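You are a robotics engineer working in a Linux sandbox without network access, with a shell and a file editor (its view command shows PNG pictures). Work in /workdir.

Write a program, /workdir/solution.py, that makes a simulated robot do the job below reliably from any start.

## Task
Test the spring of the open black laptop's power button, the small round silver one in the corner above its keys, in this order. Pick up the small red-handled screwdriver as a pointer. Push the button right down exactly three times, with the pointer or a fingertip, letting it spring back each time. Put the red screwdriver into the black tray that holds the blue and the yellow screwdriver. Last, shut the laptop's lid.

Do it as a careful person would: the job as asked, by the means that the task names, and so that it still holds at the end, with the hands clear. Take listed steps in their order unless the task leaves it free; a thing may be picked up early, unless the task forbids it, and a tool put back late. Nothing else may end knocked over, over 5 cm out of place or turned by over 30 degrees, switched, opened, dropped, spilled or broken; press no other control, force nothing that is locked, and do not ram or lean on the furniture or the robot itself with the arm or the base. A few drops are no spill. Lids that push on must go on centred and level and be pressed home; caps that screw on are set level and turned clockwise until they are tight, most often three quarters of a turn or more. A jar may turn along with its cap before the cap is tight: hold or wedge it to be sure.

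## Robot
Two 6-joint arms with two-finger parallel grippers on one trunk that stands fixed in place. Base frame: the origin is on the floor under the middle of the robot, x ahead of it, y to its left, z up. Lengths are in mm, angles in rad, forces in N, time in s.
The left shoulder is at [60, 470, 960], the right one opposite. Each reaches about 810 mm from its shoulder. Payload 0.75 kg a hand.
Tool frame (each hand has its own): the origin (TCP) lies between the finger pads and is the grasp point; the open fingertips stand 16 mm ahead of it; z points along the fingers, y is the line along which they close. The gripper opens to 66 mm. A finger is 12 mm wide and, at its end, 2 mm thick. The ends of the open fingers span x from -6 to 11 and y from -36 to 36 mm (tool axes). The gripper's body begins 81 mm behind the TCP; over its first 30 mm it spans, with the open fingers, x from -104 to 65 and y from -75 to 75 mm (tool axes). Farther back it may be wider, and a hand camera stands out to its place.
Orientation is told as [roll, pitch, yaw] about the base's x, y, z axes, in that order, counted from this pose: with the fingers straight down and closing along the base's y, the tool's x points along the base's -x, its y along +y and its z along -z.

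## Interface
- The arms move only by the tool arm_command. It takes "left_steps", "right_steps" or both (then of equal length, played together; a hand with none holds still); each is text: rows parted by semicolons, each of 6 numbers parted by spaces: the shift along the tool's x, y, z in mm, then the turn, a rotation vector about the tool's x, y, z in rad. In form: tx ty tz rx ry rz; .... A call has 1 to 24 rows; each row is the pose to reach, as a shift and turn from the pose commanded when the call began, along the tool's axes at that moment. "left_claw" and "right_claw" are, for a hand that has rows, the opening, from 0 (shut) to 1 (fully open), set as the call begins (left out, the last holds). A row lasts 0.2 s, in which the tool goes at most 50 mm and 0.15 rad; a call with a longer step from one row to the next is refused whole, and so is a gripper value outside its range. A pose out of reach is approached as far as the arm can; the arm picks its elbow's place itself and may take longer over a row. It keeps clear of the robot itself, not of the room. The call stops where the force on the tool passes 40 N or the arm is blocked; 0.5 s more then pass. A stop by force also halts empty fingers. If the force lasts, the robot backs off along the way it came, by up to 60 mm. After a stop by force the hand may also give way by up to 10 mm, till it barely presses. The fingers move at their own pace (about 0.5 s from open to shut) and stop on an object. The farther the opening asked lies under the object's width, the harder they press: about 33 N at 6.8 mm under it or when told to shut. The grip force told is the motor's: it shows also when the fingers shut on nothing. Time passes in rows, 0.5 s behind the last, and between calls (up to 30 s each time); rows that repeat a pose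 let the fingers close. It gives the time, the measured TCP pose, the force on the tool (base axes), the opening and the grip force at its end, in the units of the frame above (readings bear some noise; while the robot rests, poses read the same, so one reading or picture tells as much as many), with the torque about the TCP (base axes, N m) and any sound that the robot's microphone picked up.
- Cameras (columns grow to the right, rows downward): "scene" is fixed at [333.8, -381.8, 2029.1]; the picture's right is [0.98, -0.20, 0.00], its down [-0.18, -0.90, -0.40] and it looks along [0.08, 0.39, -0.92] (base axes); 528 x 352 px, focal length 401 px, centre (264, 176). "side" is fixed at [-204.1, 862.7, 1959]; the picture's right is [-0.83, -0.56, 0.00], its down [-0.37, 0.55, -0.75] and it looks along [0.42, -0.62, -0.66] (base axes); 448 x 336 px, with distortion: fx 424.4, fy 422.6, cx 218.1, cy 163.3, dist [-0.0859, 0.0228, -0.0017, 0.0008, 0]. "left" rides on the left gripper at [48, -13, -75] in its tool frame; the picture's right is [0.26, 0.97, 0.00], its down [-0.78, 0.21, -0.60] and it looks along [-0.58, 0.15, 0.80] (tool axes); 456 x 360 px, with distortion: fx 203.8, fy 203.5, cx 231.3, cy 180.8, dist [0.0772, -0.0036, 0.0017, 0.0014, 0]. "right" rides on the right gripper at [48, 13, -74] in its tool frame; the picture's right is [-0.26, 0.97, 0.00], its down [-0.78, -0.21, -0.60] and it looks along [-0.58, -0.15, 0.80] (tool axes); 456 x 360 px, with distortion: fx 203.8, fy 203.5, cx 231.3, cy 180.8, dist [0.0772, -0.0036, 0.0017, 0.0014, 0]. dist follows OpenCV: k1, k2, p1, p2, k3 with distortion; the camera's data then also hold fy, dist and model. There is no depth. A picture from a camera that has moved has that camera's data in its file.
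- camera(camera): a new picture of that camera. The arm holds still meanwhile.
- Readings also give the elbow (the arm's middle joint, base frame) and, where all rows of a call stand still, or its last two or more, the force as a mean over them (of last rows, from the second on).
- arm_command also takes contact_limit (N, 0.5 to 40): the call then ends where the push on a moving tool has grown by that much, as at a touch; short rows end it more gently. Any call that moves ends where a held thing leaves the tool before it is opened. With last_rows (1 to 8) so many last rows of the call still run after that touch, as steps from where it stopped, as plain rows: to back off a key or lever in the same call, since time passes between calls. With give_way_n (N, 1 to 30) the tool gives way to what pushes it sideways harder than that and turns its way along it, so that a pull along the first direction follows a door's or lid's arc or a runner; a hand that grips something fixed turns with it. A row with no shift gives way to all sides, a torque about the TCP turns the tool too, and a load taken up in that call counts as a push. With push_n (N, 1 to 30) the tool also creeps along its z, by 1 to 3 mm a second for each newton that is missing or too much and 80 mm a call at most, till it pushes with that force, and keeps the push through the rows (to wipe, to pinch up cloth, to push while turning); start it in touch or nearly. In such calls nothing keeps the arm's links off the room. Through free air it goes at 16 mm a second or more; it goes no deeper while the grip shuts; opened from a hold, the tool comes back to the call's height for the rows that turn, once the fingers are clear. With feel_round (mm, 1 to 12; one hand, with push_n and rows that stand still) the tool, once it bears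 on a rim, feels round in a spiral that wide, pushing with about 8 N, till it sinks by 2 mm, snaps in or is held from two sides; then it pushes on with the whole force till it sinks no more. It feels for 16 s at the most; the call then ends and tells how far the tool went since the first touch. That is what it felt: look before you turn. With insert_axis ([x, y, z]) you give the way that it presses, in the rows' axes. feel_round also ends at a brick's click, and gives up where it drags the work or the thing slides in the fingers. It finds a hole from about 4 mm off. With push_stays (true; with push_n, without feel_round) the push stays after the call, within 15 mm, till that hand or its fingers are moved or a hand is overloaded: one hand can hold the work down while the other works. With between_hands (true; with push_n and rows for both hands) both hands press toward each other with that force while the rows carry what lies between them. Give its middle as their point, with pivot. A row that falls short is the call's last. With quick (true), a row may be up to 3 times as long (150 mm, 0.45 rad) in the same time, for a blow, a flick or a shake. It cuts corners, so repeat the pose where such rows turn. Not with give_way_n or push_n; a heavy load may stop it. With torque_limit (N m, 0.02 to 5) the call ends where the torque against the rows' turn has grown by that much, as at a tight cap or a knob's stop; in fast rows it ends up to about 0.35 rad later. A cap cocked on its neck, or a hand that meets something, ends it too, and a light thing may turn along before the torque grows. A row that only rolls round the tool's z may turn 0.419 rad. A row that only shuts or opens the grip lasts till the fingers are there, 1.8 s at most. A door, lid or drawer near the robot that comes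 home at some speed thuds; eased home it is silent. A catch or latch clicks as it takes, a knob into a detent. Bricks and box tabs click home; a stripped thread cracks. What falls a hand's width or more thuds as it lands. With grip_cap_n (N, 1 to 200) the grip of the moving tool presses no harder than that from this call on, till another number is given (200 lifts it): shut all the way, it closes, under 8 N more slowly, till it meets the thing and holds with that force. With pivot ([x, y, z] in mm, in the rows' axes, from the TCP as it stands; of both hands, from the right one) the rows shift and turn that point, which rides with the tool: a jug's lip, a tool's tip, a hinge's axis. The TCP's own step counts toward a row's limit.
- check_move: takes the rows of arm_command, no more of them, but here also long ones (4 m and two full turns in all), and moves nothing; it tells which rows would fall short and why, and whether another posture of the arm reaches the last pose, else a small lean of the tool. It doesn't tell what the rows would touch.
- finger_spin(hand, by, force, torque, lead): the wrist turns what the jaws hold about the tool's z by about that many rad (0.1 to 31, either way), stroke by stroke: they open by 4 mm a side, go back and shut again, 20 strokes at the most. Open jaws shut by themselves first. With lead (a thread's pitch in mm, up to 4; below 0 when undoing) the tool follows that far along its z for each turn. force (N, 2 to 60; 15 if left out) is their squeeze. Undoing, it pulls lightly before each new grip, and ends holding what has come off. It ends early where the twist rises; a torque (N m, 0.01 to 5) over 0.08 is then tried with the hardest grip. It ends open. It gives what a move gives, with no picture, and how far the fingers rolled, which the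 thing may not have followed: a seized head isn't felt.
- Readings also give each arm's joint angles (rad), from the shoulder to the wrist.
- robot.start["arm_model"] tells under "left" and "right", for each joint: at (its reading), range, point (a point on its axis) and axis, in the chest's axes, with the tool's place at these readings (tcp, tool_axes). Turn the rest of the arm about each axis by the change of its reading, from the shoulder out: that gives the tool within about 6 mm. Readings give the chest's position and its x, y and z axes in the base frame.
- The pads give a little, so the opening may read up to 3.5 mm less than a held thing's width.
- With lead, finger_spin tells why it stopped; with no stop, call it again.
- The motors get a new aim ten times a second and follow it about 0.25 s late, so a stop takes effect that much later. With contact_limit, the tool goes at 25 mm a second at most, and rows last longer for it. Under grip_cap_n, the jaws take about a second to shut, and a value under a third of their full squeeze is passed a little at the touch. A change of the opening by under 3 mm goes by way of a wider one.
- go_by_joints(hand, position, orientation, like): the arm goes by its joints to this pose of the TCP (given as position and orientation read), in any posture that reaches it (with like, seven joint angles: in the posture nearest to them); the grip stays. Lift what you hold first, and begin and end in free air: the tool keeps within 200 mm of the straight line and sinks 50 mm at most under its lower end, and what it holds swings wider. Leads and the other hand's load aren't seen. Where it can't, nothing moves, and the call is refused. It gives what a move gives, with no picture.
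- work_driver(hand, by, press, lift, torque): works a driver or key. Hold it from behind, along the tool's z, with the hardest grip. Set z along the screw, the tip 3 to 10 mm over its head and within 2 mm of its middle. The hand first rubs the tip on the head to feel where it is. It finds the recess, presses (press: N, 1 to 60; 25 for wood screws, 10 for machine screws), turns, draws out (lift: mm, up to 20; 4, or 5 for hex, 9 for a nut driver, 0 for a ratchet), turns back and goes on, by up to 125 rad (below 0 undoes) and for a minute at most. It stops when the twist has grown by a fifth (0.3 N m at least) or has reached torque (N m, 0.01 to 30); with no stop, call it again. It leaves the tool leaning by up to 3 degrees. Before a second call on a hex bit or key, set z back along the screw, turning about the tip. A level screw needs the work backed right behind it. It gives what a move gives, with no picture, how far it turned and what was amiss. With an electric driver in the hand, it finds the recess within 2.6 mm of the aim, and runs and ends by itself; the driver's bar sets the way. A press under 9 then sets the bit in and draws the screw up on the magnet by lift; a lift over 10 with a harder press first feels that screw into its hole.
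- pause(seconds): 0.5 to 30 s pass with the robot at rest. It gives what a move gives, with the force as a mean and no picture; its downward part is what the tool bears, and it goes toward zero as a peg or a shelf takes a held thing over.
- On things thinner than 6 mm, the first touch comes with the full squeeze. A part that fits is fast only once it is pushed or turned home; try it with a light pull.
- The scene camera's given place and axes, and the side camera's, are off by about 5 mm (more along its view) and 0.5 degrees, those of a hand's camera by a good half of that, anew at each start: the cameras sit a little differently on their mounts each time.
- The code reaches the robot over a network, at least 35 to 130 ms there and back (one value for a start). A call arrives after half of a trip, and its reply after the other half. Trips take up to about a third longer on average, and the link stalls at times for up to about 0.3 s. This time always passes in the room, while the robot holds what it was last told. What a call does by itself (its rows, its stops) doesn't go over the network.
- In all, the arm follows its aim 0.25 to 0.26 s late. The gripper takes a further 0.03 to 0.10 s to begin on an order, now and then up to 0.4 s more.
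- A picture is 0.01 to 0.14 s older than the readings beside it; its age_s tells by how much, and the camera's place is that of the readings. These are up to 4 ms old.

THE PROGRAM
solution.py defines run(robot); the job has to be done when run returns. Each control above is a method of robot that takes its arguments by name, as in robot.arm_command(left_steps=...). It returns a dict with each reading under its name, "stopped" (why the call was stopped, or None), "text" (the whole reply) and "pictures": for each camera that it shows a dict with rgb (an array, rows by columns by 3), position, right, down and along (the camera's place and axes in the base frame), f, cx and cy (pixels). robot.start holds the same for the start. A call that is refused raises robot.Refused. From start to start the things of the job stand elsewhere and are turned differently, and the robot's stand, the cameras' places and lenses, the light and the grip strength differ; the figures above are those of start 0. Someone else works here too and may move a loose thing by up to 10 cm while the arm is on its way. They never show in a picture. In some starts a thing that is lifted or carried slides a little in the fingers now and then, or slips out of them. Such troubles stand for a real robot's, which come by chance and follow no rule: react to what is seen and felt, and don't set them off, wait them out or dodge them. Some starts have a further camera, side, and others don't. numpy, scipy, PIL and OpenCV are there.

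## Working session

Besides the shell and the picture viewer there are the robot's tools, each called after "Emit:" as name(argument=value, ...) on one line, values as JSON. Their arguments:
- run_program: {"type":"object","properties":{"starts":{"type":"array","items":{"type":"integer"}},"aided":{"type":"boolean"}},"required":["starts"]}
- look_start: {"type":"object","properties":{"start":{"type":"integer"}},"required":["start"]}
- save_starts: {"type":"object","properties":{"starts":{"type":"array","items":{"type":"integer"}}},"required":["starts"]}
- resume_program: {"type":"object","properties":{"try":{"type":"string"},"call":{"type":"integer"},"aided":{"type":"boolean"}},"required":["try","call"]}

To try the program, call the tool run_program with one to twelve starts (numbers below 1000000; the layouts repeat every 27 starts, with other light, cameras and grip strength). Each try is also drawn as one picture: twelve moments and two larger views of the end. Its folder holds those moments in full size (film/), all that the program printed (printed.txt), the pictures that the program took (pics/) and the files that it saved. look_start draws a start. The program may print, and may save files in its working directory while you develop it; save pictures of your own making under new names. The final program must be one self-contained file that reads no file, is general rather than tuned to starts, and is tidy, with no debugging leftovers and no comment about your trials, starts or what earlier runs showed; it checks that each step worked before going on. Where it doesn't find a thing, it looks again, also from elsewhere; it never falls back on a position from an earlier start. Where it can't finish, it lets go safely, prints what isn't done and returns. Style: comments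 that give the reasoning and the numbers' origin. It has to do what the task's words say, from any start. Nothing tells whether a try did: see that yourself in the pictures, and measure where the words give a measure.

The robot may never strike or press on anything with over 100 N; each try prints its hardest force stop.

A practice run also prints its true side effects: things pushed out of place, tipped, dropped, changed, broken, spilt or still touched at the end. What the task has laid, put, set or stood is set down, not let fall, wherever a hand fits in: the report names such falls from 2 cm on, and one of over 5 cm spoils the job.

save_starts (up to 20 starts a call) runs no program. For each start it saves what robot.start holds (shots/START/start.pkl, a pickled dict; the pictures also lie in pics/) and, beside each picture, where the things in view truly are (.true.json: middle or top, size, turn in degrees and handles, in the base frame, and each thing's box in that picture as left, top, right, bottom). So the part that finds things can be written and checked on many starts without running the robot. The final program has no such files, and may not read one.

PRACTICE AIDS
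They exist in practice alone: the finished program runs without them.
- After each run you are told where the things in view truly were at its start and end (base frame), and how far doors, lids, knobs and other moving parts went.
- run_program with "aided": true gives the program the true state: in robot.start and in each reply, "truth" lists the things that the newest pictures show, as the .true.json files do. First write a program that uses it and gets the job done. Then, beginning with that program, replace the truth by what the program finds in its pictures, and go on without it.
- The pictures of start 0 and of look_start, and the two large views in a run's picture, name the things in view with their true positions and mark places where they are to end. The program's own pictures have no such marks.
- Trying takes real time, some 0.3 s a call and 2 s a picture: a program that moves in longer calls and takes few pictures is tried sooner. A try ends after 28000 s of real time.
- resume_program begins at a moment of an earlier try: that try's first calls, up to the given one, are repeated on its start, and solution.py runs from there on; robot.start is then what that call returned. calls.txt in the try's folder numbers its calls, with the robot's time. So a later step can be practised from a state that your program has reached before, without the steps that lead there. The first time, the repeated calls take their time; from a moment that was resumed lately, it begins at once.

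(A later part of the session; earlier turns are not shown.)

View /workdir/v/z.png

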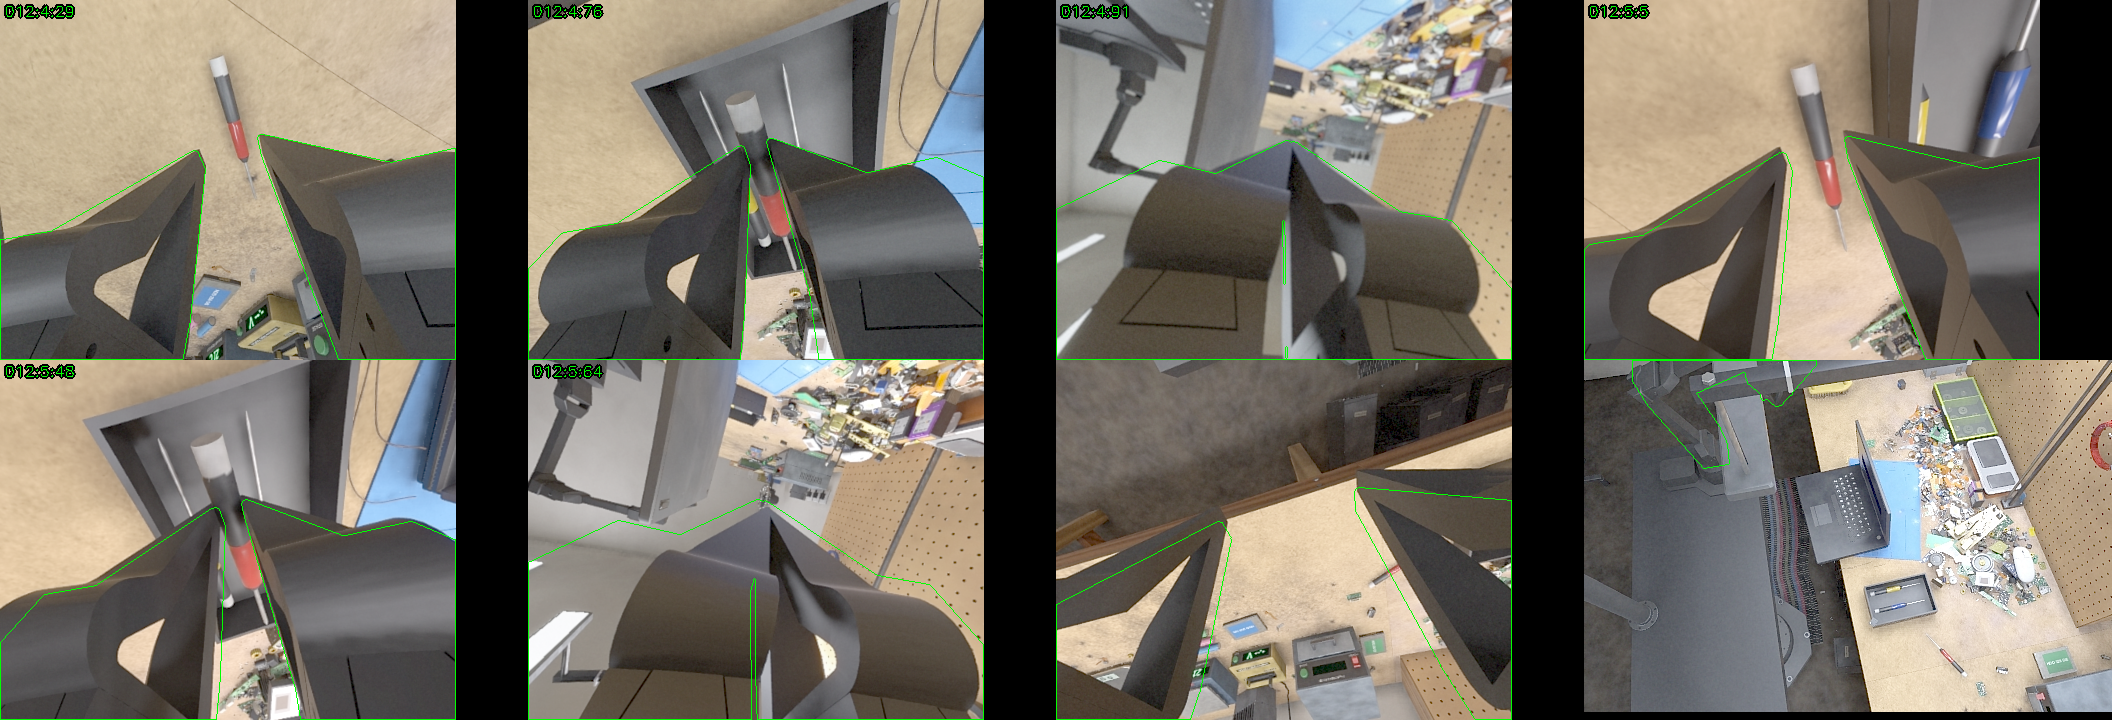

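```bash
cd /workdir && ls && ls src dev runs | head -80 && wc -l src/*.py && cat src/a_head.py
```

```text
dev
geo.py
ident.py
lv.py
mont.py
pics
runs
shots
solution.py
src
start0
summ.py
t1.py
t2.py
t3.py
t4.py
t5.py
t6.py
t7.py
t8.py
v
vl.py
dev:
e1.py
e2.py
e3.py
e4.py
e5.py
lib0.py
lib1.py
lid1.py
model.py
press1.py

runs:
003_start0
004_start9
005_start36
006_start36
007_start1
007_start41
008_start10
008_start14
009_start9
010_start10
010_start9
011_start10
011_start9
012_start0
012_start12
012_start19
012_start20
012_start22
012_start26
012_start4
012_start5
013_start5
014_start4

src:
a_head.py
b_arm.py
c_room.py
d_view.py
e_job.py
x_dev.py
y_aided.py
   99 src/a_head.py
  229 src/b_arm.py
   76 src/c_room.py
   70 src/d_view.py
  301 src/e_job.py
   29 src/x_dev.py
   46 src/y_aided.py
  850 total
"""Test a laptop's power button with a screwdriver, stow the screwdriver, shut the lid."""

import itertools

import cv2
import numpy as np
from scipy.spatial.transform import Rotation

# ----------------------------------------------------------------------------
# Sizes of the things (mm), measured on the things themselves
# ----------------------------------------------------------------------------
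BENCH_Z = 880.0

# Screwdriver frame: origin in the middle of the cap's end face, x toward the tip.
DRIVER_LENGTH = 154.0
DRIVER_RADIUS = 6.3
CAP_END, BAND_START, BAND_END, NOSE_END = 12.5, 50.0, 89.0, 97.0

# Tray frame: origin on the bench under its middle, x along its length.
TRAY_HALF = np.array([93.0, 58.0])
TRAY_WALL, TRAY_FLOOR, TRAY_HEIGHT = 6.0, 4.0, 39.0

# Laptop frame: origin on the deck under the button's middle, x toward the lid, y along
# the hinge to the left.
DECK_Z = 905.0
DECK_X, DECK_Y = (-200.0, 24.0), (-31.0, 276.0)
BUTTON_RADIUS, BUTTON_TOP = 7.0, 2.0
KEY_PITCH = 19.05
HINGE = np.array([18.4, 0.0, 5.0])
LID_LENGTH, LID_FRONT, LID_BACK = 220.0, -2.0, 6.0
LID_OPEN = np.radians(85.3)

UP = np.array([0.0, 0.0, 1.0])


class Trouble(Exception):
    """A step cannot be finished."""


class Dropped(Exception):
    """The screwdriver has left the fingers."""


# ----------------------------------------------------------------------------
# Poses are 4 x 4 matrices
# ----------------------------------------------------------------------------
def turn(x=0.0, y=0.0, z=0.0):
    """The rotation matrix of a rotation vector."""
    return Rotation.from_rotvec([x, y, z]).as_matrix()


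def pose(place=(0.0, 0.0, 0.0), axes=None):
    result = np.eye(4)
    result[:3, 3] = place
    if axes is not None:
        result[:3, :3] = axes
    return result


def apply(frame, points):
    return np.asarray(points, float) @ frame[:3, :3].T + frame[:3, 3]


def shifted(frame, shift):
    return pose(frame[:3, 3] + shift, frame[:3, :3])


def backed(tool, distance):
    """A tool pose drawn back along its fingers."""
    return shifted(tool, -distance * tool[:3, 2])


def heading(frame):
    return np.arctan2(frame[1, 0], frame[0, 0])


def flat(x, y, z, yaw):
    return pose((x, y, z), turn(z=yaw))


def lying(driver):
    """A screwdriver's frame laid level on the bench."""
    return flat(*driver[:2, 3], BENCH_Z + DRIVER_RADIUS, heading(driver))


def angle_between(a, b):
    return Rotation.from_matrix(a[:3, :3].T @ b[:3, :3]).magnitude()


def wrap(angle):
    return (angle + np.pi) % (2 * np.pi) - np.pi


def unit(vector):
    return np.asarray(vector, float) / np.linalg.norm(vector, axis=-1, keepdims=True)


inverse = np.linalg.inv
```

```bash
cd /workdir && cat src/b_arm.py
```

```text
# ----------------------------------------------------------------------------
# The arms
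# ----------------------------------------------------------------------------
FINGERS_DOWN = np.diag([-1.0, 1.0, -1.0])
FINGERTIP = 16.0
FULL_GAP = 66.0

# Links as robot.start["arm_model"] gives them. Joints: waist, shoulder, elbow, forearm
# roll, wrist pitch, hand roll.
UPPER_ARM = np.array([60.0, 0.0, 300.0])
FOREARM, HAND = 300.0, 199.7
WRIST_TO_TOOL = turn(y=-np.pi / 2) @ FINGERS_DOWN
# Shoulder to wrist is 606 mm at full stretch; near that the force readings blow up.
REACH = 583.0
# The joints' ranges less a margin; the wrist pitch also keeps off its singularity at 0.
JOINT_LOW = np.array([-2.9, -1.7, 0.1, -2.8, 0.28, -2.98])
JOINT_HIGH = np.array([2.9, 1.17, 3.0, 2.8, 2.1, 2.98])
# Friction: how far a joint's aim must lead it to move it down or up its range (rad),
# measured by stepping each joint to and fro. The shoulder's 0.038 is 2 cm at the tool.
LEAD_FALLING = np.array([-0.003, -0.038, -0.001, 0.001, -0.006, -0.006])
LEAD_RISING = np.array([0.002, 0.000, 0.014, 0.009, 0.004, 0.004])


def eased(count):
    """Shares of a way, in `count` steps that set off and end gently."""
    return 0.5 - 0.5 * np.cos(np.linspace(0, np.pi, count + 1)[1:])


class Arm:
    """One arm, steered joint by joint so that each joint's friction is allowed for."""

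    def __init__(self, link, side):
        self.link, self.side = link, side
        model = link.reading["arm_model"][side]
        self.shoulder = np.add(link.reading["chest position"], model["point"][1])
        # The left arm counts its three roll joints the other way round.
        mirror = np.sign(model["axis"][0][2])
        self.signs = np.array([mirror, 1, 1, mirror, 1, mirror])
        self.aim = self.joints
        self.bias = np.zeros(6)
        self.holding = False

    @property
    def tool(self):
        reading = self.link.reading
        axes = Rotation.from_euler("xyz", reading[self.side + "_orientation"]).as_matrix()
        return pose(reading[self.side + "_position"], axes @ FINGERS_DOWN)

    @property
    def joints(self):
        return np.delete(self.link.reading[self.side + "_joint angles"], 2) * self.signs

    @property
    def gap(self):
        return self.link.reading[self.side + "_finger_gap"]

    def forward(self, q):
        axes = turn(z=q[0]) @ turn(y=q[1])
        elbow = self.shoulder + axes @ UPPER_ARM
        axes = axes @ turn(y=q[2] - np.pi / 2)
        wrist = elbow + FOREARM * axes[:, 0]
        axes = axes @ turn(x=q[3]) @ turn(y=q[4]) @ turn(x=q[5]) @ WRIST_TO_TOOL
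        return pose(wrist + HAND * axes[:, 2], axes)

    def stretch(self, tool):
        return np.linalg.norm(tool[:3, 3] - HAND * tool[:3, 2] - self.shoulder)

    def solve(self, tool, near=None):
        """Joint angles for a tool pose, elbow up; a pose too far off is drawn in."""
        wrist = tool[:3, 3] - HAND * tool[:3, 2] - self.shoulder
        span = min(np.linalg.norm(wrist), REACH + 12)
        upper = np.linalg.norm(UPPER_ARM)
        rise = np.arctan2(wrist[2], np.hypot(wrist[0], wrist[1]))
        at_shoulder = np.arccos((upper**2 + span**2 - FOREARM**2) / (2 * upper * span))
        at_wrist = np.arccos((FOREARM**2 + span**2 - upper**2) / (2 * FOREARM * span))
        waist, dip = np.arctan2(wrist[1], wrist[0]), at_wrist - rise
        shoulder = np.arctan2(UPPER_ARM[2], UPPER_ARM[0]) - rise - at_shoulder
        rest = (turn(z=waist) @ turn(y=dip)).T @ tool[:3, :3] @ WRIST_TO_TOOL.T
        q = np.array([waist, shoulder, dip + np.pi / 2 - shoulder,
                      np.arctan2(rest[1, 0], -rest[2, 0]),
                      np.arccos(np.clip(rest[0, 0], -1, 1)),
                      np.arctan2(rest[0, 1], rest[0, 2])])
        return q if near is None else near + wrap(q - near)

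    def reaches(self, tool):
        if self.stretch(tool) > REACH:
            return False
        q = self.solve(tool)
        return bool(np.all(q > JOINT_LOW) and np.all(q < JOINT_HIGH))

    def line(self, goal, step):
        """Joint angles that take the tool straight to a near goal, at about `step` mm a row."""
        start, end = self.joints, self.solve(goal, self.joints)
        origin = self.forward(start)[:3, 3]
        count = max(np.linalg.norm(goal[:3, 3] - origin) / step, np.abs(end - start).max() / 0.08)
        path = []
        for share in eased(int(count) + 2):
            between = start + share * (end - start)
            place = origin + share * (goal[:3, 3] - origin)
            path.append(self.solve(pose(place, self.forward(between)[:3, :3]), between))
        return path

    def sweep(self, start, end, step=25.0):
        """Joint angles that go evenly from start to end: no limit or singularity lies between."""
        distance = np.linalg.norm(self.forward(end)[:3, 3] - self.forward(start)[:3, 3])
        count = max(distance / step, np.abs(end - start).max() / 0.09)
        return [start + share * (end - start) for share in eased(int(count) + 2)]

    def move(self, goal, step=15.0, gap=None):
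        """Go straight to a near tool pose through free air."""
        for _ in range(3):
            if self.follow(self.line(goal, step), gap):
                return
        raise Trouble(f"the {self.side} arm is held up on its way")

    def follow(self, path, gap=None, touching=False):
        """Lead the joints along a path. False if the robot stopped on the way."""
        start = previous = self.joints
        lead, aims = self.aim - start, []
        for q in path:
            # The lead changes sides within a few mrad of a reversal; a joint that is to
            # stay put keeps the lead it has.
            lead = np.clip(lead + 10 * (q - previous),
                           LEAD_FALLING + self.bias, LEAD_RISING + self.bias)
            aims.append(q + lead)
            previous = q
        arrived = self.send(aims, gap)
        if arrived and not touching:
            # What is left over after a free move is sag, which the next move makes up for.
            moved = np.abs(path[-1] - start) > 0.004
            self.bias = np.clip(self.bias + 0.4 * moved * (path[-1] - self.joints), -0.03, 0.03)
        return arrived

    def send(self, aims, gap=None):
        """Give the motors these aims, cut into rows and calls that the robot accepts."""
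        rows, previous = [], self.aim
        for q in aims:
            a, b = self.forward(previous), self.forward(q)
            parts = int(max(np.linalg.norm(b[:3, 3] - a[:3, 3]) / 40, angle_between(a, b) / 0.11)) + 1
            rows += [previous + (q - previous) * k / parts for k in range(1, parts + 1)]
            previous = q
        rows.append(previous)
        for first in range(0, len(rows), 20):
            batch = rows[first:first + 20]
            origin = inverse(self.forward(self.aim))
            steps = [origin @ self.forward(q) for q in batch]
            steps = [np.r_[s[:3, 3], Rotation.from_matrix(s[:3, :3]).as_rotvec()] for s in steps]
            order = {self.side + "_steps": "; ".join(" ".join(f"{v:.5f}" for v in s) for s in steps)}
            if gap is not None and first == 0:
                order[self.side + "_claw"] = gap / FULL_GAP
            reply = self.link.call("arm_command", **order)
            cut_short = bool(reply["stopped"]) or "out of reach" in reply["text"]
            # After a stop the robot takes up the pose that it has got to as its command.
            self.aim = self.joints if cut_short else batch[-1]
            self.check_grip()
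            if cut_short:
                return False
        return True

    def check_grip(self):
        # The handle reads 12 mm; on the shaft or on nothing the fingers shut further.
        if self.holding and self.gap < 8:
            self.holding = False
            raise Dropped

    def set_gap(self, gap):
        self.send([self.aim] * 3, gap)

    @property
    def lever(self):
        return np.linalg.norm((self.tool[:3, 3] - self.shoulder)[:2])

    def stroke(self, rise, step=3.0):
        """Move the aim up (or down, below 0) by the shoulder alone.

        The bench is about level with the shoulder, so this stroke is all but vertical, and
        it is soft: some 0.5 N for each mm that the aim lies beyond what the tool touches.
        """
        count = int(abs(rise) / step) + 1
        change = np.array([0, -rise / self.lever, 0, 0, 0, 0])
        return self.send([self.aim + change * k / count for k in range(1, count + 1)])

    def held_up(self):
        """How far (mm) the tool stays above where a free downward stroke would have left it."""
        free = self.joints
        free[1] = self.aim[1] - self.bias[1] - LEAD_RISING[1]
        return self.tool[2, 3] - self.forward(free)[2, 3]

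    def touch_down(self, limit, firm=4.5, step=4.0, until=lambda: False):
        """Lower the tool until it is held up by `firm` mm. False if it meets nothing."""
        floor = self.tool[2, 3] - limit
        while self.held_up() < firm and not until():
            # After a lift the aim first has to cross the shoulder's dead band.
            slack = min(self.held_up() + 4, 0)
            if self.tool[2, 3] < floor or not self.stroke(slack - step, step=2.0):
                return False
            note("   stroke", self.tool[2, 3], self.held_up(), self.link.clicks, self.link.reading[self.side + "_force"])  #dev
        return True

    def ease(self):
        """Take the push off what the tool touches; the shoulder's friction keeps it there."""
        self.stroke(self.held_up() + 1)

    def lift(self, height):
        """Take the tool straight up off what it touches, without the dip of an ordinary move."""
        goal = self.tool[2, 3] + height
        slack = self.held_up() + self.lever * (LEAD_RISING[1] - LEAD_FALLING[1])
        self.stroke(height + max(slack, 0), step=6.0)
        for _ in range(3):
            if self.tool[2, 3] < goal - 3:
                self.stroke(goal - self.tool[2, 3] + 1)


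class Link:
    """The robot, its latest readings and the clicks that it has heard."""

    def __init__(self, robot):
        self.robot, self.reading = robot, dict(robot.start)
        self.clicks = 0

    def call(self, control, **order):
        reply = getattr(self.robot, control)(**order)
        self.reading.update(reply)
        for line in reply["text"].splitlines():
            if line.startswith("heard"):
                self.clicks += line.count("click")
        return reply
```

```bash
cd /workdir && cat src/c_room.py src/d_view.py
```

```text
# ----------------------------------------------------------------------------
# Clearance between the hand and the things on the bench
# ----------------------------------------------------------------------------
def hand_outline(gap):
    """Points on the hand's outline in the tool frame, taken from pictures of it."""
    points = []
    # Each finger widens from its tip to 27 mm either way and 27 mm thick.
    for share in np.linspace(0, 1, 6):
        depth, width, thick = FINGERTIP - 64 * share, 6 + 21 * share, 2 + 25 * share
        points += [(x * width, y * (gap / 2 + thick), depth) for x in (-1, 0, 1) for y in (-1, 1)]
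    # The fingers' rail, the hand camera, the bracket opposite it, and the wrist.
    points += itertools.product((-27, 22), np.linspace(-77, 77, 7), (-76, -100))
    points += itertools.product((45, 65), (-24, 0, 24), (-70, -92))
    points += itertools.product((-60, -90, -116), (-24, 24), (-97, -135))
    points += itertools.product((-38, 38), (-38, 38), (-140, -180, -225))
    return np.array(points, float)


def driver_outline(first=0.0):
    """Points along the screwdriver's axis in its own frame."""
    return np.outer(np.linspace(first, DRIVER_LENGTH, 10), (1, 0, 0))


def box_distance(points, frame, low, high):
    local = apply(inverse(frame), points)
    beyond = np.maximum(np.subtract(low, local), local - np.asarray(high))
    return (np.linalg.norm(np.maximum(beyond, 0), axis=1) + np.minimum(beyond.max(axis=1), 0)).min()


def lid_frame(laptop, angle):
    """Origin on the hinge, -x out along the lid, z out of the lid's back."""
    return laptop @ pose(HINGE, turn(y=angle))


def laptop_distance(points, laptop, lid_angle=LID_OPEN):
    base = box_distance(points, laptop, (DECK_X[0], DECK_Y[0], -25), (DECK_X[1], DECK_Y[1], 0))
    lid = box_distance(points, lid_frame(laptop, lid_angle),
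                       (-LID_LENGTH, DECK_Y[0], LID_FRONT), (0, DECK_Y[1], LID_BACK))
    return min(base, lid)


def tray_distance(points, tray):
    """Distance to the tray's walls, taken 5 mm higher for scraps that lie on the rim."""
    (x, y), top = TRAY_HALF, TRAY_HEIGHT + 5
    walls = [((-x, -y, 0), (x, -y + TRAY_WALL, top)), ((-x, y - TRAY_WALL, 0), (x, y, top)),
             ((-x, -y, 0), (-x + TRAY_WALL, y, top)), ((x - TRAY_WALL, -y, 0), (x, y, top))]
    return min(box_distance(points, tray, low, high) for low, high in walls)


def grip_frame(station, pitch=0.0, roll=0.0, skew=0.0):
    """The tool's pose in the frame of a lying screwdriver, for a grip `station` mm from the cap.

    Without skew the cap is on the hand camera's side. The shut fingers' lowest corner
    (6 mm along, 8 mm across) is on the bench.
    """
    axes = turn(z=skew) @ turn(x=roll) @ turn(y=pitch) @ FINGERS_DOWN
    depth = (DRIVER_RADIUS - 6 * abs(axes[2, 0]) - 8 * abs(axes[2, 1])) / -axes[2, 2]
    return pose((station, 0, 0), axes) @ pose((0, 0, depth - FINGERTIP))


def cap_lowest(driver):
    """The lowest point of the cap's rim: what touches the button."""
    axis = driver[:3, 0]
    return driver[:3, 3] - (DRIVER_RADIUS - 0.5) * unit(UP - axis * axis[2])


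def pointer_axes(azimuth, dip, roll):
    """Tool axes for fingers that point `dip` below level, cap side down, rolled about themselves."""
    return turn(z=azimuth) @ turn(y=dip - np.pi / 2) @ FINGERS_DOWN @ turn(z=roll)


def pointing(axes, held, target):
    """The tool pose with these axes that puts the cap of the held screwdriver on the target."""
    return pose(target - cap_lowest(pose(axes=axes) @ held), axes)



# ----------------------------------------------------------------------------
# Pictures
# ----------------------------------------------------------------------------
class View:
    """A picture, its camera and the colour measures that the models are matched against."""

    def __init__(self, picture):
        self.frame = pose(picture["position"], np.transpose([picture[k] for k in ("right", "down", "along")]))
        self.place = self.frame[:3, 3]
        self.focal = np.array([picture["f"], picture.get("fy", picture["f"])])
        self.centre = np.array([picture["cx"], picture["cy"]])
        self.dist = np.array(picture.get("dist", np.zeros(5)), float)
        # In logarithms the light's strength drops out of differences; 12 grey levels are
        # added to keep the grain of dark parts down.
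        r, g, b = np.moveaxis(np.log(np.asarray(picture["rgb"], np.float32) + 12), 2, 0)
        # "red" is weighted so that the wooden bench reads about 0 under any colour cast.
        self.measures = {"light": (r + g + b) / 3, "red": r - g - 0.7 * np.maximum(g - b, 0),
                         "blue": b - r, "yellow": g - b}
        self.hidden = np.zeros(r.shape, np.uint8)
        self.blurred = {}

    def pixels(self, points):
        """Pixel columns and rows of points (..., 3); those outside the lens' field go to -99."""
        local = ((points - self.place) @ self.frame[:3, :3]).astype(np.float32)
        depth = np.maximum(local[..., 2], 1e-3)
        x, y = local[..., 0] / depth, local[..., 1] / depth
        square = np.minimum(x * x + y * y, 9)
        k1, k2, p1, p2, k3 = self.dist.tolist()
        gain = 1 + square * (k1 + square * (k2 + square * k3)) + 2 * (p1 * y + p2 * x)
        (fx, fy), (cx, cy) = self.focal.tolist(), self.centre.tolist()
        outside = square >= 9
        return (np.where(outside, -99, fx * (x * gain + p2 * square) + cx),
                np.where(outside, -99, fy * (y * gain + p1 * square) + cy))

    def pixel_size(self, point):
        """The width (mm) that one pixel covers at a point."""
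        return np.linalg.norm(point - self.place) / self.focal[0]

    def sample(self, measure, blur, points):
        """A measure at points (poses, probes, 3); NaN where the picture doesn't show them."""
        if (measure, blur) not in self.blurred:
            image = cv2.GaussianBlur(self.measures[measure], (0, 0), blur)
            self.blurred[measure, blur] = np.where(self.hidden, np.nan, image).astype(np.float32)
        return cv2.remap(self.blurred[measure, blur], *self.pixels(points), cv2.INTER_LINEAR,
                         borderMode=cv2.BORDER_CONSTANT, borderValue=np.nan)

    def hide(self, points, margin=3):
        """Leave out what lies within the outline of these points."""
        u, v = self.pixels(points)
        corners = np.column_stack([u, v])[u != -99].round().astype(np.int32)
        if len(corners) > 2:
            hull = cv2.convexHull(corners)
            cv2.fillConvexPoly(self.hidden, hull, 1)
            cv2.polylines(self.hidden, [hull], True, 1, 2 * margin)

    def hide_fingers(self, tool, gap):
        for side in (-1, 1):
            for part in FINGER_PARTS:
                self.hide(apply(tool, (np.array(part) + (0, gap / 2, 0)) * (1, side, 1)))

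    def hide_arm(self, arm):
        tool = arm.tool
        joints = [arm.shoulder, np.array(arm.link.reading[arm.side + "_elbow"]),
                  backed(tool, HAND)[:3, 3], backed(tool, 60)[:3, 3]]
        cube = 40 * np.array(list(itertools.product((-1, 1), repeat=3)))
        for a, b in zip(joints, joints[1:]):
            self.hide(np.vstack([a + cube, b + cube]), 1)
        self.hide(apply(tool, hand_outline(arm.gap)), 1)
```

```bash
cd /workdir && cat src/e_job.py src/x_dev.py src/y_aided.py; cat vl.py lv.py mont.py geo.py summ.py
```

```text
# ----------------------------------------------------------------------------
# The job
# ----------------------------------------------------------------------------
# The grip lies on the black part of the handle: near enough to the cap for a stiff
# pointer, far enough for the hand to clear the deck.
GRIP_STATION = 35.0
GRIP_GAP = 30.0


class Job:
    def __init__(self, robot):
        self.link = Link(robot)
        self.right, self.left = Arm(self.link, "right"), Arm(self.link, "left")
        self.laptop = self.tray = None
        self.lid_angle = LID_OPEN
        self.held = None
        self.presses = 0

    # -- getting about --------------------------------------------------------
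    def clearance(self, tool, gap, held=None):
        """The least distance from the hand, and what it holds, to the laptop and the tray."""
        points = apply(tool, hand_outline(gap))
        if held is not None:
            points = np.vstack([points, apply(tool @ held, driver_outline())])
        return min(laptop_distance(points, self.laptop, self.lid_angle),
                   tray_distance(points, self.tray), points[:, 2].min() - BENCH_Z + 20)

    def travel(self, arm, goal, gap=None):
        """Go to a tool pose by the shortest of a few routes that keeps 30 mm off things."""
        held = self.held if arm.holding else None
        width = max(arm.gap, gap or 0)

        def stopovers(tool):
            inward = unit((arm.shoulder - tool[:3, 3]) * (1, 1, 0))
            poses = [shifted(tool, up * UP + back * inward)
                     for up, back in ((40, 0), (90, 0), (40, 100), (110, 100), (180, 160))]
            return [[]] + [[arm.solve(p)] for p in poses if arm.reaches(p)]

        def lacking(route):
            tools = [arm.forward(a + share * (b - a)) for a, b in zip(route, route[1:])
                     for share in np.linspace(0, 1, 4 + int(5 * np.abs(b - a).max()))]
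            places = np.array([tool[:3, 3] for tool in tools])
            clear = np.array([self.clearance(tool, width, held) for tool in tools])
            way = np.r_[0, np.cumsum(np.linalg.norm(np.diff(places, axis=0), axis=1))]
            # Near either end no more can be asked than the end itself has.
            wanted = np.minimum(30, np.minimum(clear[0] + way / 5, clear[-1] + (way[-1] - way) / 5))
            return (wanted - clear).max() + way[-1] / 100 + len(route) / 2

        for _ in range(3):
            route = min(([arm.joints] + first + last + [arm.solve(goal)]
                         for first in stopovers(arm.tool) for last in stopovers(goal)), key=lacking)
            note("travel", arm.side, len(route), lacking(route))  #dev
            if arm.follow([q for a, b in zip(route, route[1:]) for q in arm.sweep(a, b)], gap):
                return
        raise Trouble(f"the {arm.side} arm is held up on its way")

    # -- picking up -----------------------------------------------------------
    def plan_grip(self, driver):
        """The tool pose to take the screwdriver, and whether that grip will do for the job.

        A grip for the job stands nearly upright on the handle. Where that is out of reach,
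        any slanted grip serves to fetch the screwdriver nearer.
        """
        upright = itertools.product([GRIP_STATION], (0, 5, -5, 10), (0, 6, -6, 12, -12), (0, 12, -12))
        slanted = itertools.product((20, 45, 75), range(-35, 36, 7), range(-21, 22, 7),
                                    (0, 20, -20, 35, -35, 180, 160, -160, 145, -145))
        for fit, choices in ((True, upright), (False, slanted)):
            plans = []
            for station, pitch, roll, skew in choices:
                tool = driver @ grip_frame(station, *np.radians([pitch, roll, skew]))
                if not (self.right.reaches(tool) and self.right.reaches(backed(tool, 30))):
                    continue
                clear = self.clearance(tool, GRIP_GAP)
                unwinding = abs(self.right.solve(tool)[5] - self.right.joints[5])
                cost = (abs(pitch) / (1 if fit else 3) + abs(roll) + min(abs(skew), 180 - abs(skew)) / 2
                        + 3 * max(0, 10 - clear) + 2 * unwinding)
                if clear > 2:
                    plans.append((cost, tool, (station, pitch, roll, skew)))
            if plans:
                cost, tool, how = min(plans, key=lambda plan: plan[0])
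                note("grip", fit, how, cost)  #dev
                return tool, fit
        raise Trouble("the red screwdriver lies where no grip reaches it")

    def within_reach(self, arm, tool):
        """The pose itself, or the nearest one toward the shoulder that the arm reaches."""
        inward = unit((arm.shoulder - tool[:3, 3]) * (1, 1, 0))
        excess = max(0, arm.stretch(tool) - REACH)
        return shifted(tool, 1.2 * excess * inward)

    def grasp(self, driver):
        """Home in on the screwdriver and shut the fingers on it.

        The hand camera's errors shrink with its distance, so it looks anew from 100, 30
        and 10 mm. Returns whether the grip will do for the job, or None after a miss.
        """
        arm, distance = self.right, 100
        tool, fit = self.plan_grip(driver)
        for _ in range(8):
            above = self.within_reach(arm, backed(tool, distance))
            if np.abs(arm.solve(above) - arm.joints).max() > 0.5:
                self.travel(arm, above, GRIP_GAP)
            else:
                arm.move(above, gap=GRIP_GAP)
            seen = self.see_driver(driver)
            if seen is None:
                return None
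            driver, before = seen, tool
            tool, fit = self.plan_grip(driver)
            shift = np.linalg.norm(tool[:3, 3] - before[:3, 3])
            note("homing", distance, shift, angle_between(tool, before), state(arm, above))  #dev
            if shift > 40 or angle_between(tool, before) > 0.5:
                distance = 100
            elif distance == 100 or shift > 12:
                distance = 30
            elif distance == 30 or shift > 5:
                distance = 12
            else:
                break
        else:
            return None
        arm.move(backed(tool, 5), step=5)
        arm.touch_down(25)
        arm.ease()
        note("down", state(arm, tool))  #dev
        self.link.call("camera", camera="right")  #dev
        arm.set_gap(0)
        note("shut", state(arm, tool))  #dev
        if not 9 < arm.gap < 15:
            self.let_go(GRIP_GAP)
            return None
        self.held = inverse(arm.tool) @ driver
        self.held[1, 3] = 0
        arm.holding = True
        return fit

    def let_go(self, gap):
        """Open the fingers where they are and draw them straight up."""
        arm = self.right
        arm.holding = False
        arm.ease()
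        arm.set_gap(gap)
        arm.lift(12)
        arm.move(self.within_reach(arm, shifted(arm.tool, 55 * UP)))

    def fetch_nearer(self):
        """Carry the screwdriver just above the bench to where an upright grip reaches it."""
        arm = self.right
        arm.lift(8)
        start = arm.tool
        inward = unit((arm.shoulder - start[:3, 3]) * (1, 1, 0))
        choices = []
        for way, veer in itertools.product(range(30, 260, 15), np.radians(range(-60, 61, 15))):
            goal = shifted(start, way * turn(z=veer) @ inward)
            driver = goal @ self.held
            ends = apply(driver, driver_outline())
            upright = driver @ grip_frame(GRIP_STATION)
            room = min(tray_distance(ends, self.tray), laptop_distance(ends, self.laptop),
                       min(self.clearance(shifted(start, share * (goal - start)[:3, 3]), 12, self.held)
                           for share in (0.3, 0.6, 1)) + 20)
            if arm.reaches(goal):
                choices.append((2 * max(0, arm.stretch(upright) - REACH + 30) + 3 * max(0, 45 - room)
                                + way / 5, goal))
        goal = min(choices, key=lambda choice: choice[0])[1]
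        arm.move(goal, step=10)
        arm.touch_down(30)
        driver = arm.tool @ self.held
        self.let_go(GRIP_GAP)
        return lying(driver)

    def pick_up(self):
        driver = self.find_driver()
        for _ in range(7):
            fit = self.grasp(driver)
            if fit:
                self.right.lift(15)
                self.see_held()
                return
            driver = self.find_driver() if fit is None else self.fetch_nearer()
        raise Trouble("the red screwdriver could not be picked up")

    # -- the button -----------------------------------------------------------
    def plan_pointer(self):
        """Tool axes, in the laptop's frame, for pressing with the screwdriver's cap.

        The button lies 16 mm from the lid, so the hand comes in aslant from the front
        right; of the slants within reach it takes the one with the most room.
        """
        arm, button, plans = self.right, apply(self.laptop, (0, 0, BUTTON_TOP)), []
        outline = hand_outline(12)
        for azimuth, dip, roll in itertools.product(range(40, 91, 5), range(25, 46, 5), range(-50, 21, 10)):
            axes = pointer_axes(*np.radians([azimuth, dip, roll]))
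            tool = pointing(self.laptop[:3, :3] @ axes, self.held, button)
            if all(map(arm.reaches, (shifted(tool, 15 * UP), shifted(tool, -15 * UP),
                                     backed(shifted(tool, 10 * UP), 110)))):
                points = apply(tool, outline)
                shaft = apply(tool @ self.held, driver_outline(25))
                clear = min(laptop_distance(points, self.laptop), tray_distance(points, self.tray),
                            laptop_distance(shaft, self.laptop) - 5)
                lean = np.degrees(np.arccos((tool @ self.held)[2, 0]))
                # The steeper the fingers, the better the camera sees the deck.
                plans.append((2 * min(clear, 13) - 0.2 * lean + 0.15 * dip, axes, (azimuth, dip, roll, clear)))
        if not plans:
            raise Trouble("the button is out of reach")
        note("pointer", max(plans, key=lambda plan: plan[0])[2])  #dev
        return max(plans, key=lambda plan: plan[0])[1]

    def test_button(self):
        arm = self.right
        axes = self.laptop[:3, :3] @ self.plan_pointer()
        seen = self.laptop

        def hover(height):
            return pointing(axes, self.held, apply(seen, (0, 0, BUTTON_TOP + height)))

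        self.travel(arm, backed(hover(-5), 110))
        seen = self.see_laptop(seen)
        for height, distance in ((4, 55), (8, 20), (9, 0)):
            goal = backed(hover(height), distance)
            arm.move(goal, step=10)
            note("approach", distance, state(arm, goal))  #dev
            seen = self.see_laptop(seen)
        for _ in range(4):
            if self.presses >= 3:
                break
            before = self.link.clicks
            arm.touch_down(30, firm=6, step=3, until=lambda: self.link.clicks > before)
            if self.link.clicks > before:
                arm.stroke(-2.5)
            note("pressed", self.link.clicks, state(arm, hover(0)))  #dev
            self.link.call("camera", camera="right")  #dev
            arm.lift(10)
            note("lifted", self.link.clicks, state(arm, hover(10)))  #dev
            self.presses += self.link.clicks - before
        arm.move(backed(hover(20), 110))

    # -- the tray -------------------------------------------------------------
    def stow(self):
        arm = self.right
        tray, lane = self.tray, -12
        berth = pose((DRIVER_LENGTH / 2, lane, TRAY_FLOOR + DRIVER_RADIUS), turn(z=np.pi))
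        if tray[0, 0] > 0:
            berth = pose((-DRIVER_LENGTH / 2, lane, TRAY_FLOOR + DRIVER_RADIUS))

        def above(height):
            return shifted(self.tray @ berth @ inverse(self.held), height * UP)

        self.travel(arm, self.within_reach(arm, above(110)))
        self.see_tray()
        for height in (50, 18):
            arm.move(above(height))
            note("tray", height, state(arm, above(height)))  #dev
            self.see_tray()
        arm.move(above(6), step=5)
        arm.touch_down(25)
        note("down", state(arm, above(0)))  #dev
        self.let_go(20)
        self.link.call("camera", camera="right")  #dev

    # -- the lid --------------------------------------------------------------
    def hook(self, angle, overlap=40):
        """The left hand's pose for pushing the lid at this angle (degrees) by its left edge.

        The laptop is light and may overhang the bench. So the fingers pull near the lid's
        top, where it takes the least force, and end between the hinge and the laptop's
        middle, where pressing cannot tip it.
        """
        radius = np.interp(angle, (10, 55), (80, 185))
        dip = np.radians(np.interp(angle, (10, 80), (50, 25)))
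        lid = lid_frame(self.laptop, np.radians(angle))
        tip = apply(lid, (-radius, DECK_Y[1] - overlap, LID_BACK + 4))
        return backed(pose(tip, self.laptop[:3, :3] @ pointer_axes(-np.pi / 2, dip, 0)), FINGERTIP)

    def shut_lid(self):
        arm = self.left
        self.travel(arm, self.hook(104, -50), gap=0)
        self.link.call("camera", camera="left")  #dev
        keep("lid", guess=self.laptop, tool=arm.tool, gap=arm.gap)  #dev
        arm.move(self.hook(104))
        note("behind", state(arm, self.hook(104)))  #dev
        angles = np.r_[np.arange(103, 16, -1.0), np.arange(16, 5, -0.35)]
        arm.follow([arm.solve(self.hook(angle)) for angle in angles], touching=True)
        arm.touch_down(25, firm=13, step=3)
        note("closed", state(arm, self.hook(0)))  #dev
        arm.lift(15)
        self.lid_angle = 0
        arm.move(shifted(arm.tool, 100 * UP))
        self.link.call("camera", camera="left")  #dev
        keep("shut", guess=self.laptop, tool=arm.tool, gap=arm.gap)  #dev
        self.travel(arm, pose((330, 470, 1120), FINGERS_DOWN))
        self.link.call("camera", camera="scene")  #dev

    def run(self):
        self.survey()
        self.pick_up()
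        self.test_button()
        self.stow()
        self.travel(self.right, pose((330, -470, 1080), FINGERS_DOWN))
        self.shut_lid()


import pickle, traceback
np.set_printoptions(precision=1, suppress=True, linewidth=200)
LOG = []
def fmt(v):
    if isinstance(v, (float, np.floating)): return "%.2f" % v
    if isinstance(v, tuple): return "(" + " ".join(map(fmt, v)) + ")"
    return str(v)
def note(*a):
    with open("notes.txt", "a") as f: print("[%d]" % (len(LOG) - 1), *map(fmt, a), file=f)
def keep(tag, **data):
    LOG[-1][2].setdefault("kept", []).append((tag, data))
def state(arm, goal):
    r = arm.link.reading
    return "t=%.0f at %s err %s ang %.1f qerr %s bias %s F %s gap %.1f" % (r["clock"], arm.tool[:3, 3], arm.tool[:3, 3] - goal[:3, 3], np.degrees(angle_between(arm.tool, goal)),
        np.round(1000 * wrap(arm.joints - arm.solve(goal))).astype(int), np.round(1000 * arm.bias).astype(int), r[arm.side + "_force"], arm.gap)
class Spy:
    def __init__(s, robot):
        s.robot, s.start, s.Refused = robot, robot.start, robot.Refused
        LOG.append(("start", {}, dict(robot.start)))
    def __getattr__(s, name):
        def call(**kw):
            o = getattr(s.robot, name)(**kw)
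            LOG.append((name, kw, dict(o)))
            extra = [l for l in o["text"].splitlines() if l.startswith("heard") or "reach" in l]
            if o.get("stopped") or extra: note("   !!", o.get("stopped"), extra)
            return o
        return call


def true_things(link):
    T = {}
    for x in link.reading["truth"]:
        n = x["name"]
        if n == "precision screwdriver":
            if x["centre"][2] < 889: T["red"] = x
            else: T.setdefault("others", []).append(x)
        elif n == "screwdriver tray": T["goal" if "top" in x else "tray"] = x
        else: T[n] = x
    return T
def true_driver(x):
    y = np.radians(x["yaw"]); e = np.array([-np.sin(y), np.cos(y), 0])
    return flat(*(np.array(x["centre"]) + 77 * e)[:2], BENCH_Z + DRIVER_RADIUS, y - np.pi / 2)
class Aided(Job):
    def survey(s):
        T = true_things(s.link); piv = T["laptop lid"]["pivot"]
        s.laptop = flat(piv[0] - 10.6, piv[1] - 123.7, DECK_Z, np.radians(3.6))
        s.tray = flat(*T["goal"]["top"][:2], BENCH_Z, np.radians(T["goal"]["yaw"] - 3.4 + 90))
    def find_driver(s):
        s.link.call("camera", camera="side")
        T = true_things(s.link)
        if "red" not in T:
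            s.link.call("camera", camera="scene"); T = true_things(s.link)
        return true_driver(T["red"])
    def see_driver(s, guess):
        s.link.call("camera", camera="right"); T = true_things(s.link)
        keep("driver", guess=guess, tool=s.right.tool, gap=s.right.gap)
        return true_driver(T["red"]) if "red" in T else s.find_driver()
    def see_held(s):
        s.link.call("camera", camera="right")
        keep("held", held=s.held, tool=s.right.tool, gap=s.right.gap)
    def see_laptop(s, guess):
        s.link.call("camera", camera="right")
        keep("laptop", guess=guess, held=s.held, tool=s.right.tool, gap=s.right.gap)
        return guess
    def see_tray(s):
        s.link.call("camera", camera="right")
        keep("tray", guess=s.tray, held=s.held, tool=s.right.tool, gap=s.right.gap)
def run(robot):
    try:
        Aided(Spy(robot)).run()
    except Exception:
        traceback.print_exc(file=__import__("sys").stdout)
    pickle.dump(LOG, open("log.pkl", "wb"))
import glob,pickle,sys
def src(*names): return ''.join(open(f'/workdir/src/{f}.py').read() for f in names)
exec(src('a_head','b_arm','c_room','d_view'))
def note(*a): pass
from mont import mont
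np.set_printoptions(precision=2,suppress=True,linewidth=200)
def load(run): return pickle.load(open(glob.glob(f'/workdir/runs/{run}/log.pkl')[0],'rb'))
def items(pattern,tags):
    for f in sorted(glob.glob(f'/workdir/runs/{pattern}/log.pkl')):
        L=pickle.load(open(f,'rb'));name=f.split('/')[-2].replace('_start',':')
        for k,(n,kw,o) in enumerate(L):
            for t,d in o.get('kept',[]):
                if t in tags: yield f'{name}:{k}',t,d,list(o['pictures'].values())[0],o
def bright(p,g=.65): return np.ascontiguousarray((255*(p['rgb']/255.)**g).astype(np.uint8))
def label(i,t): cv2.putText(i,t,(4,16),0,.5,(0,0,0),3);cv2.putText(i,t,(4,16),0,.5,(0,255,0),1);return i
import pickle,sys,cv2,numpy as np
from mont import mont
def load(run):
    import glob
    return pickle.load(open(glob.glob(f'/workdir/runs/{run}*/log.pkl')[0],'rb'))
if __name__=='__main__':
    L=load(sys.argv[1]); cols=int(sys.argv[2]); sc=float(sys.argv[3]); ks=list(map(int,sys.argv[4:]))
    ims=[]
    for k,(n,kw,o) in enumerate(L):
        if k==0 or (ks and k not in ks): continue
        for p in o['pictures'].values():
            i=cv2.resize(p['rgb'],None,fx=sc,fy=sc,interpolation=cv2.INTER_CUBIC)
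            i=(255*(i/255.)**0.75).astype(np.uint8)
            cv2.putText(i,str(k),(5,20),0,0.7,(0,255,0),2); ims.append(i)
    mont(ims,cols,'/workdir/v/z.png')
import sys,pickle,cv2,numpy as np
def mont(ims,cols,out,scale=1):
    h=max(i.shape[0] for i in ims);w=max(i.shape[1] for i in ims)
    rows=(len(ims)+cols-1)//cols
    M=np.zeros((rows*h,cols*w,3),np.uint8)
    for k,i in enumerate(ims):
        if i.ndim==2: i=np.dstack([i]*3)
        M[k//cols*h:k//cols*h+i.shape[0],k%cols*w:k%cols*w+i.shape[1]]=i
    if scale!=1: M=cv2.resize(M,None,fx=scale,fy=scale,interpolation=cv2.INTER_CUBIC)
    cv2.imwrite(out,M[...,::-1])
if __name__=='__main__':
    cam=sys.argv[1]; ss=list(map(int,sys.argv[3:]))
    ims=[]
    for s in ss:
        d=pickle.load(open(f'shots/{s}/start.pkl','rb'))
        i=d['pictures'][cam]['rgb'].copy()
        cv2.putText(i,str(s),(5,20),0,0.7,(255,255,0),2)
        ims.append(i)
    mont(ims,3,sys.argv[2])
import numpy as np,cv2,pickle
def K(p): return np.array([[p['f'],0,p['cx']],[0,p.get('fy',p['f']),p['cy']],[0,0,1.]])
def D(p): return np.array(p.get('dist',[0,0,0,0,0]),float)
def Rc(p): return np.array([p['right'],p['down'],p['along']],float).T
def ray(p,uv):
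    n=cv2.undistortPoints(np.array(uv,float).reshape(-1,1,2),K(p),D(p)).reshape(-1,2)
    d=np.c_[n,np.ones(len(n))]@Rc(p).T
    return d/np.linalg.norm(d,axis=1)[:,None]
def tri(obs):
    A=np.zeros((3,3));b=np.zeros(3)
    for p,uv in obs:
        d=ray(p,uv)[0];M=np.eye(3)-np.outer(d,d);A+=M;b+=M@np.array(p['position'])
    return np.linalg.solve(A,b)
def plane(p,uv,z):
    d=ray(p,uv);o=np.array(p['position'])
    return o+d*((z-o[2])/d[:,2])[:,None]
def start(s): return pickle.load(open(f'/workdir/shots/{s}/start.pkl','rb'))
import json,pickle,sys,glob
import numpy as np
def things(s):
    L=[]
    for f in sorted(glob.glob(f'shots/{s}/pics/*.true.json')):
        for x in json.load(open(f))['things']:
            x=dict(x);x.pop('box',None)
            if x not in L: L.append(x)
    return L
def truth(s):
    L=things(s);T={}
    for x in L:
        n=x['name']
        if n=='precision screwdriver':
            if x['centre'][2]<889: T['red']=x
            else: T.setdefault('others',[]).append(x)
        elif n=='screwdriver tray':
            T['goal' if 'top' in x else 'tray']=x
        else: T[n]=x
    return T
if __name__=='__main__':
  names=set()
  for s in range(27):
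    T=truth(s);names|=set(T)
    f=lambda x:x and (x.get('centre',x.get('top'))[:2],x['yaw'])
    po=T.get('plastic offcut')
    print(s,'RED',f(T.get('red')),'GOAL',f(T.get('goal')),'TRAY',f(T.get('tray')),'piv',T['laptop lid']['pivot'][:2],'offcut',po and po['centre'])
  print(names)
  print(things(3))
```

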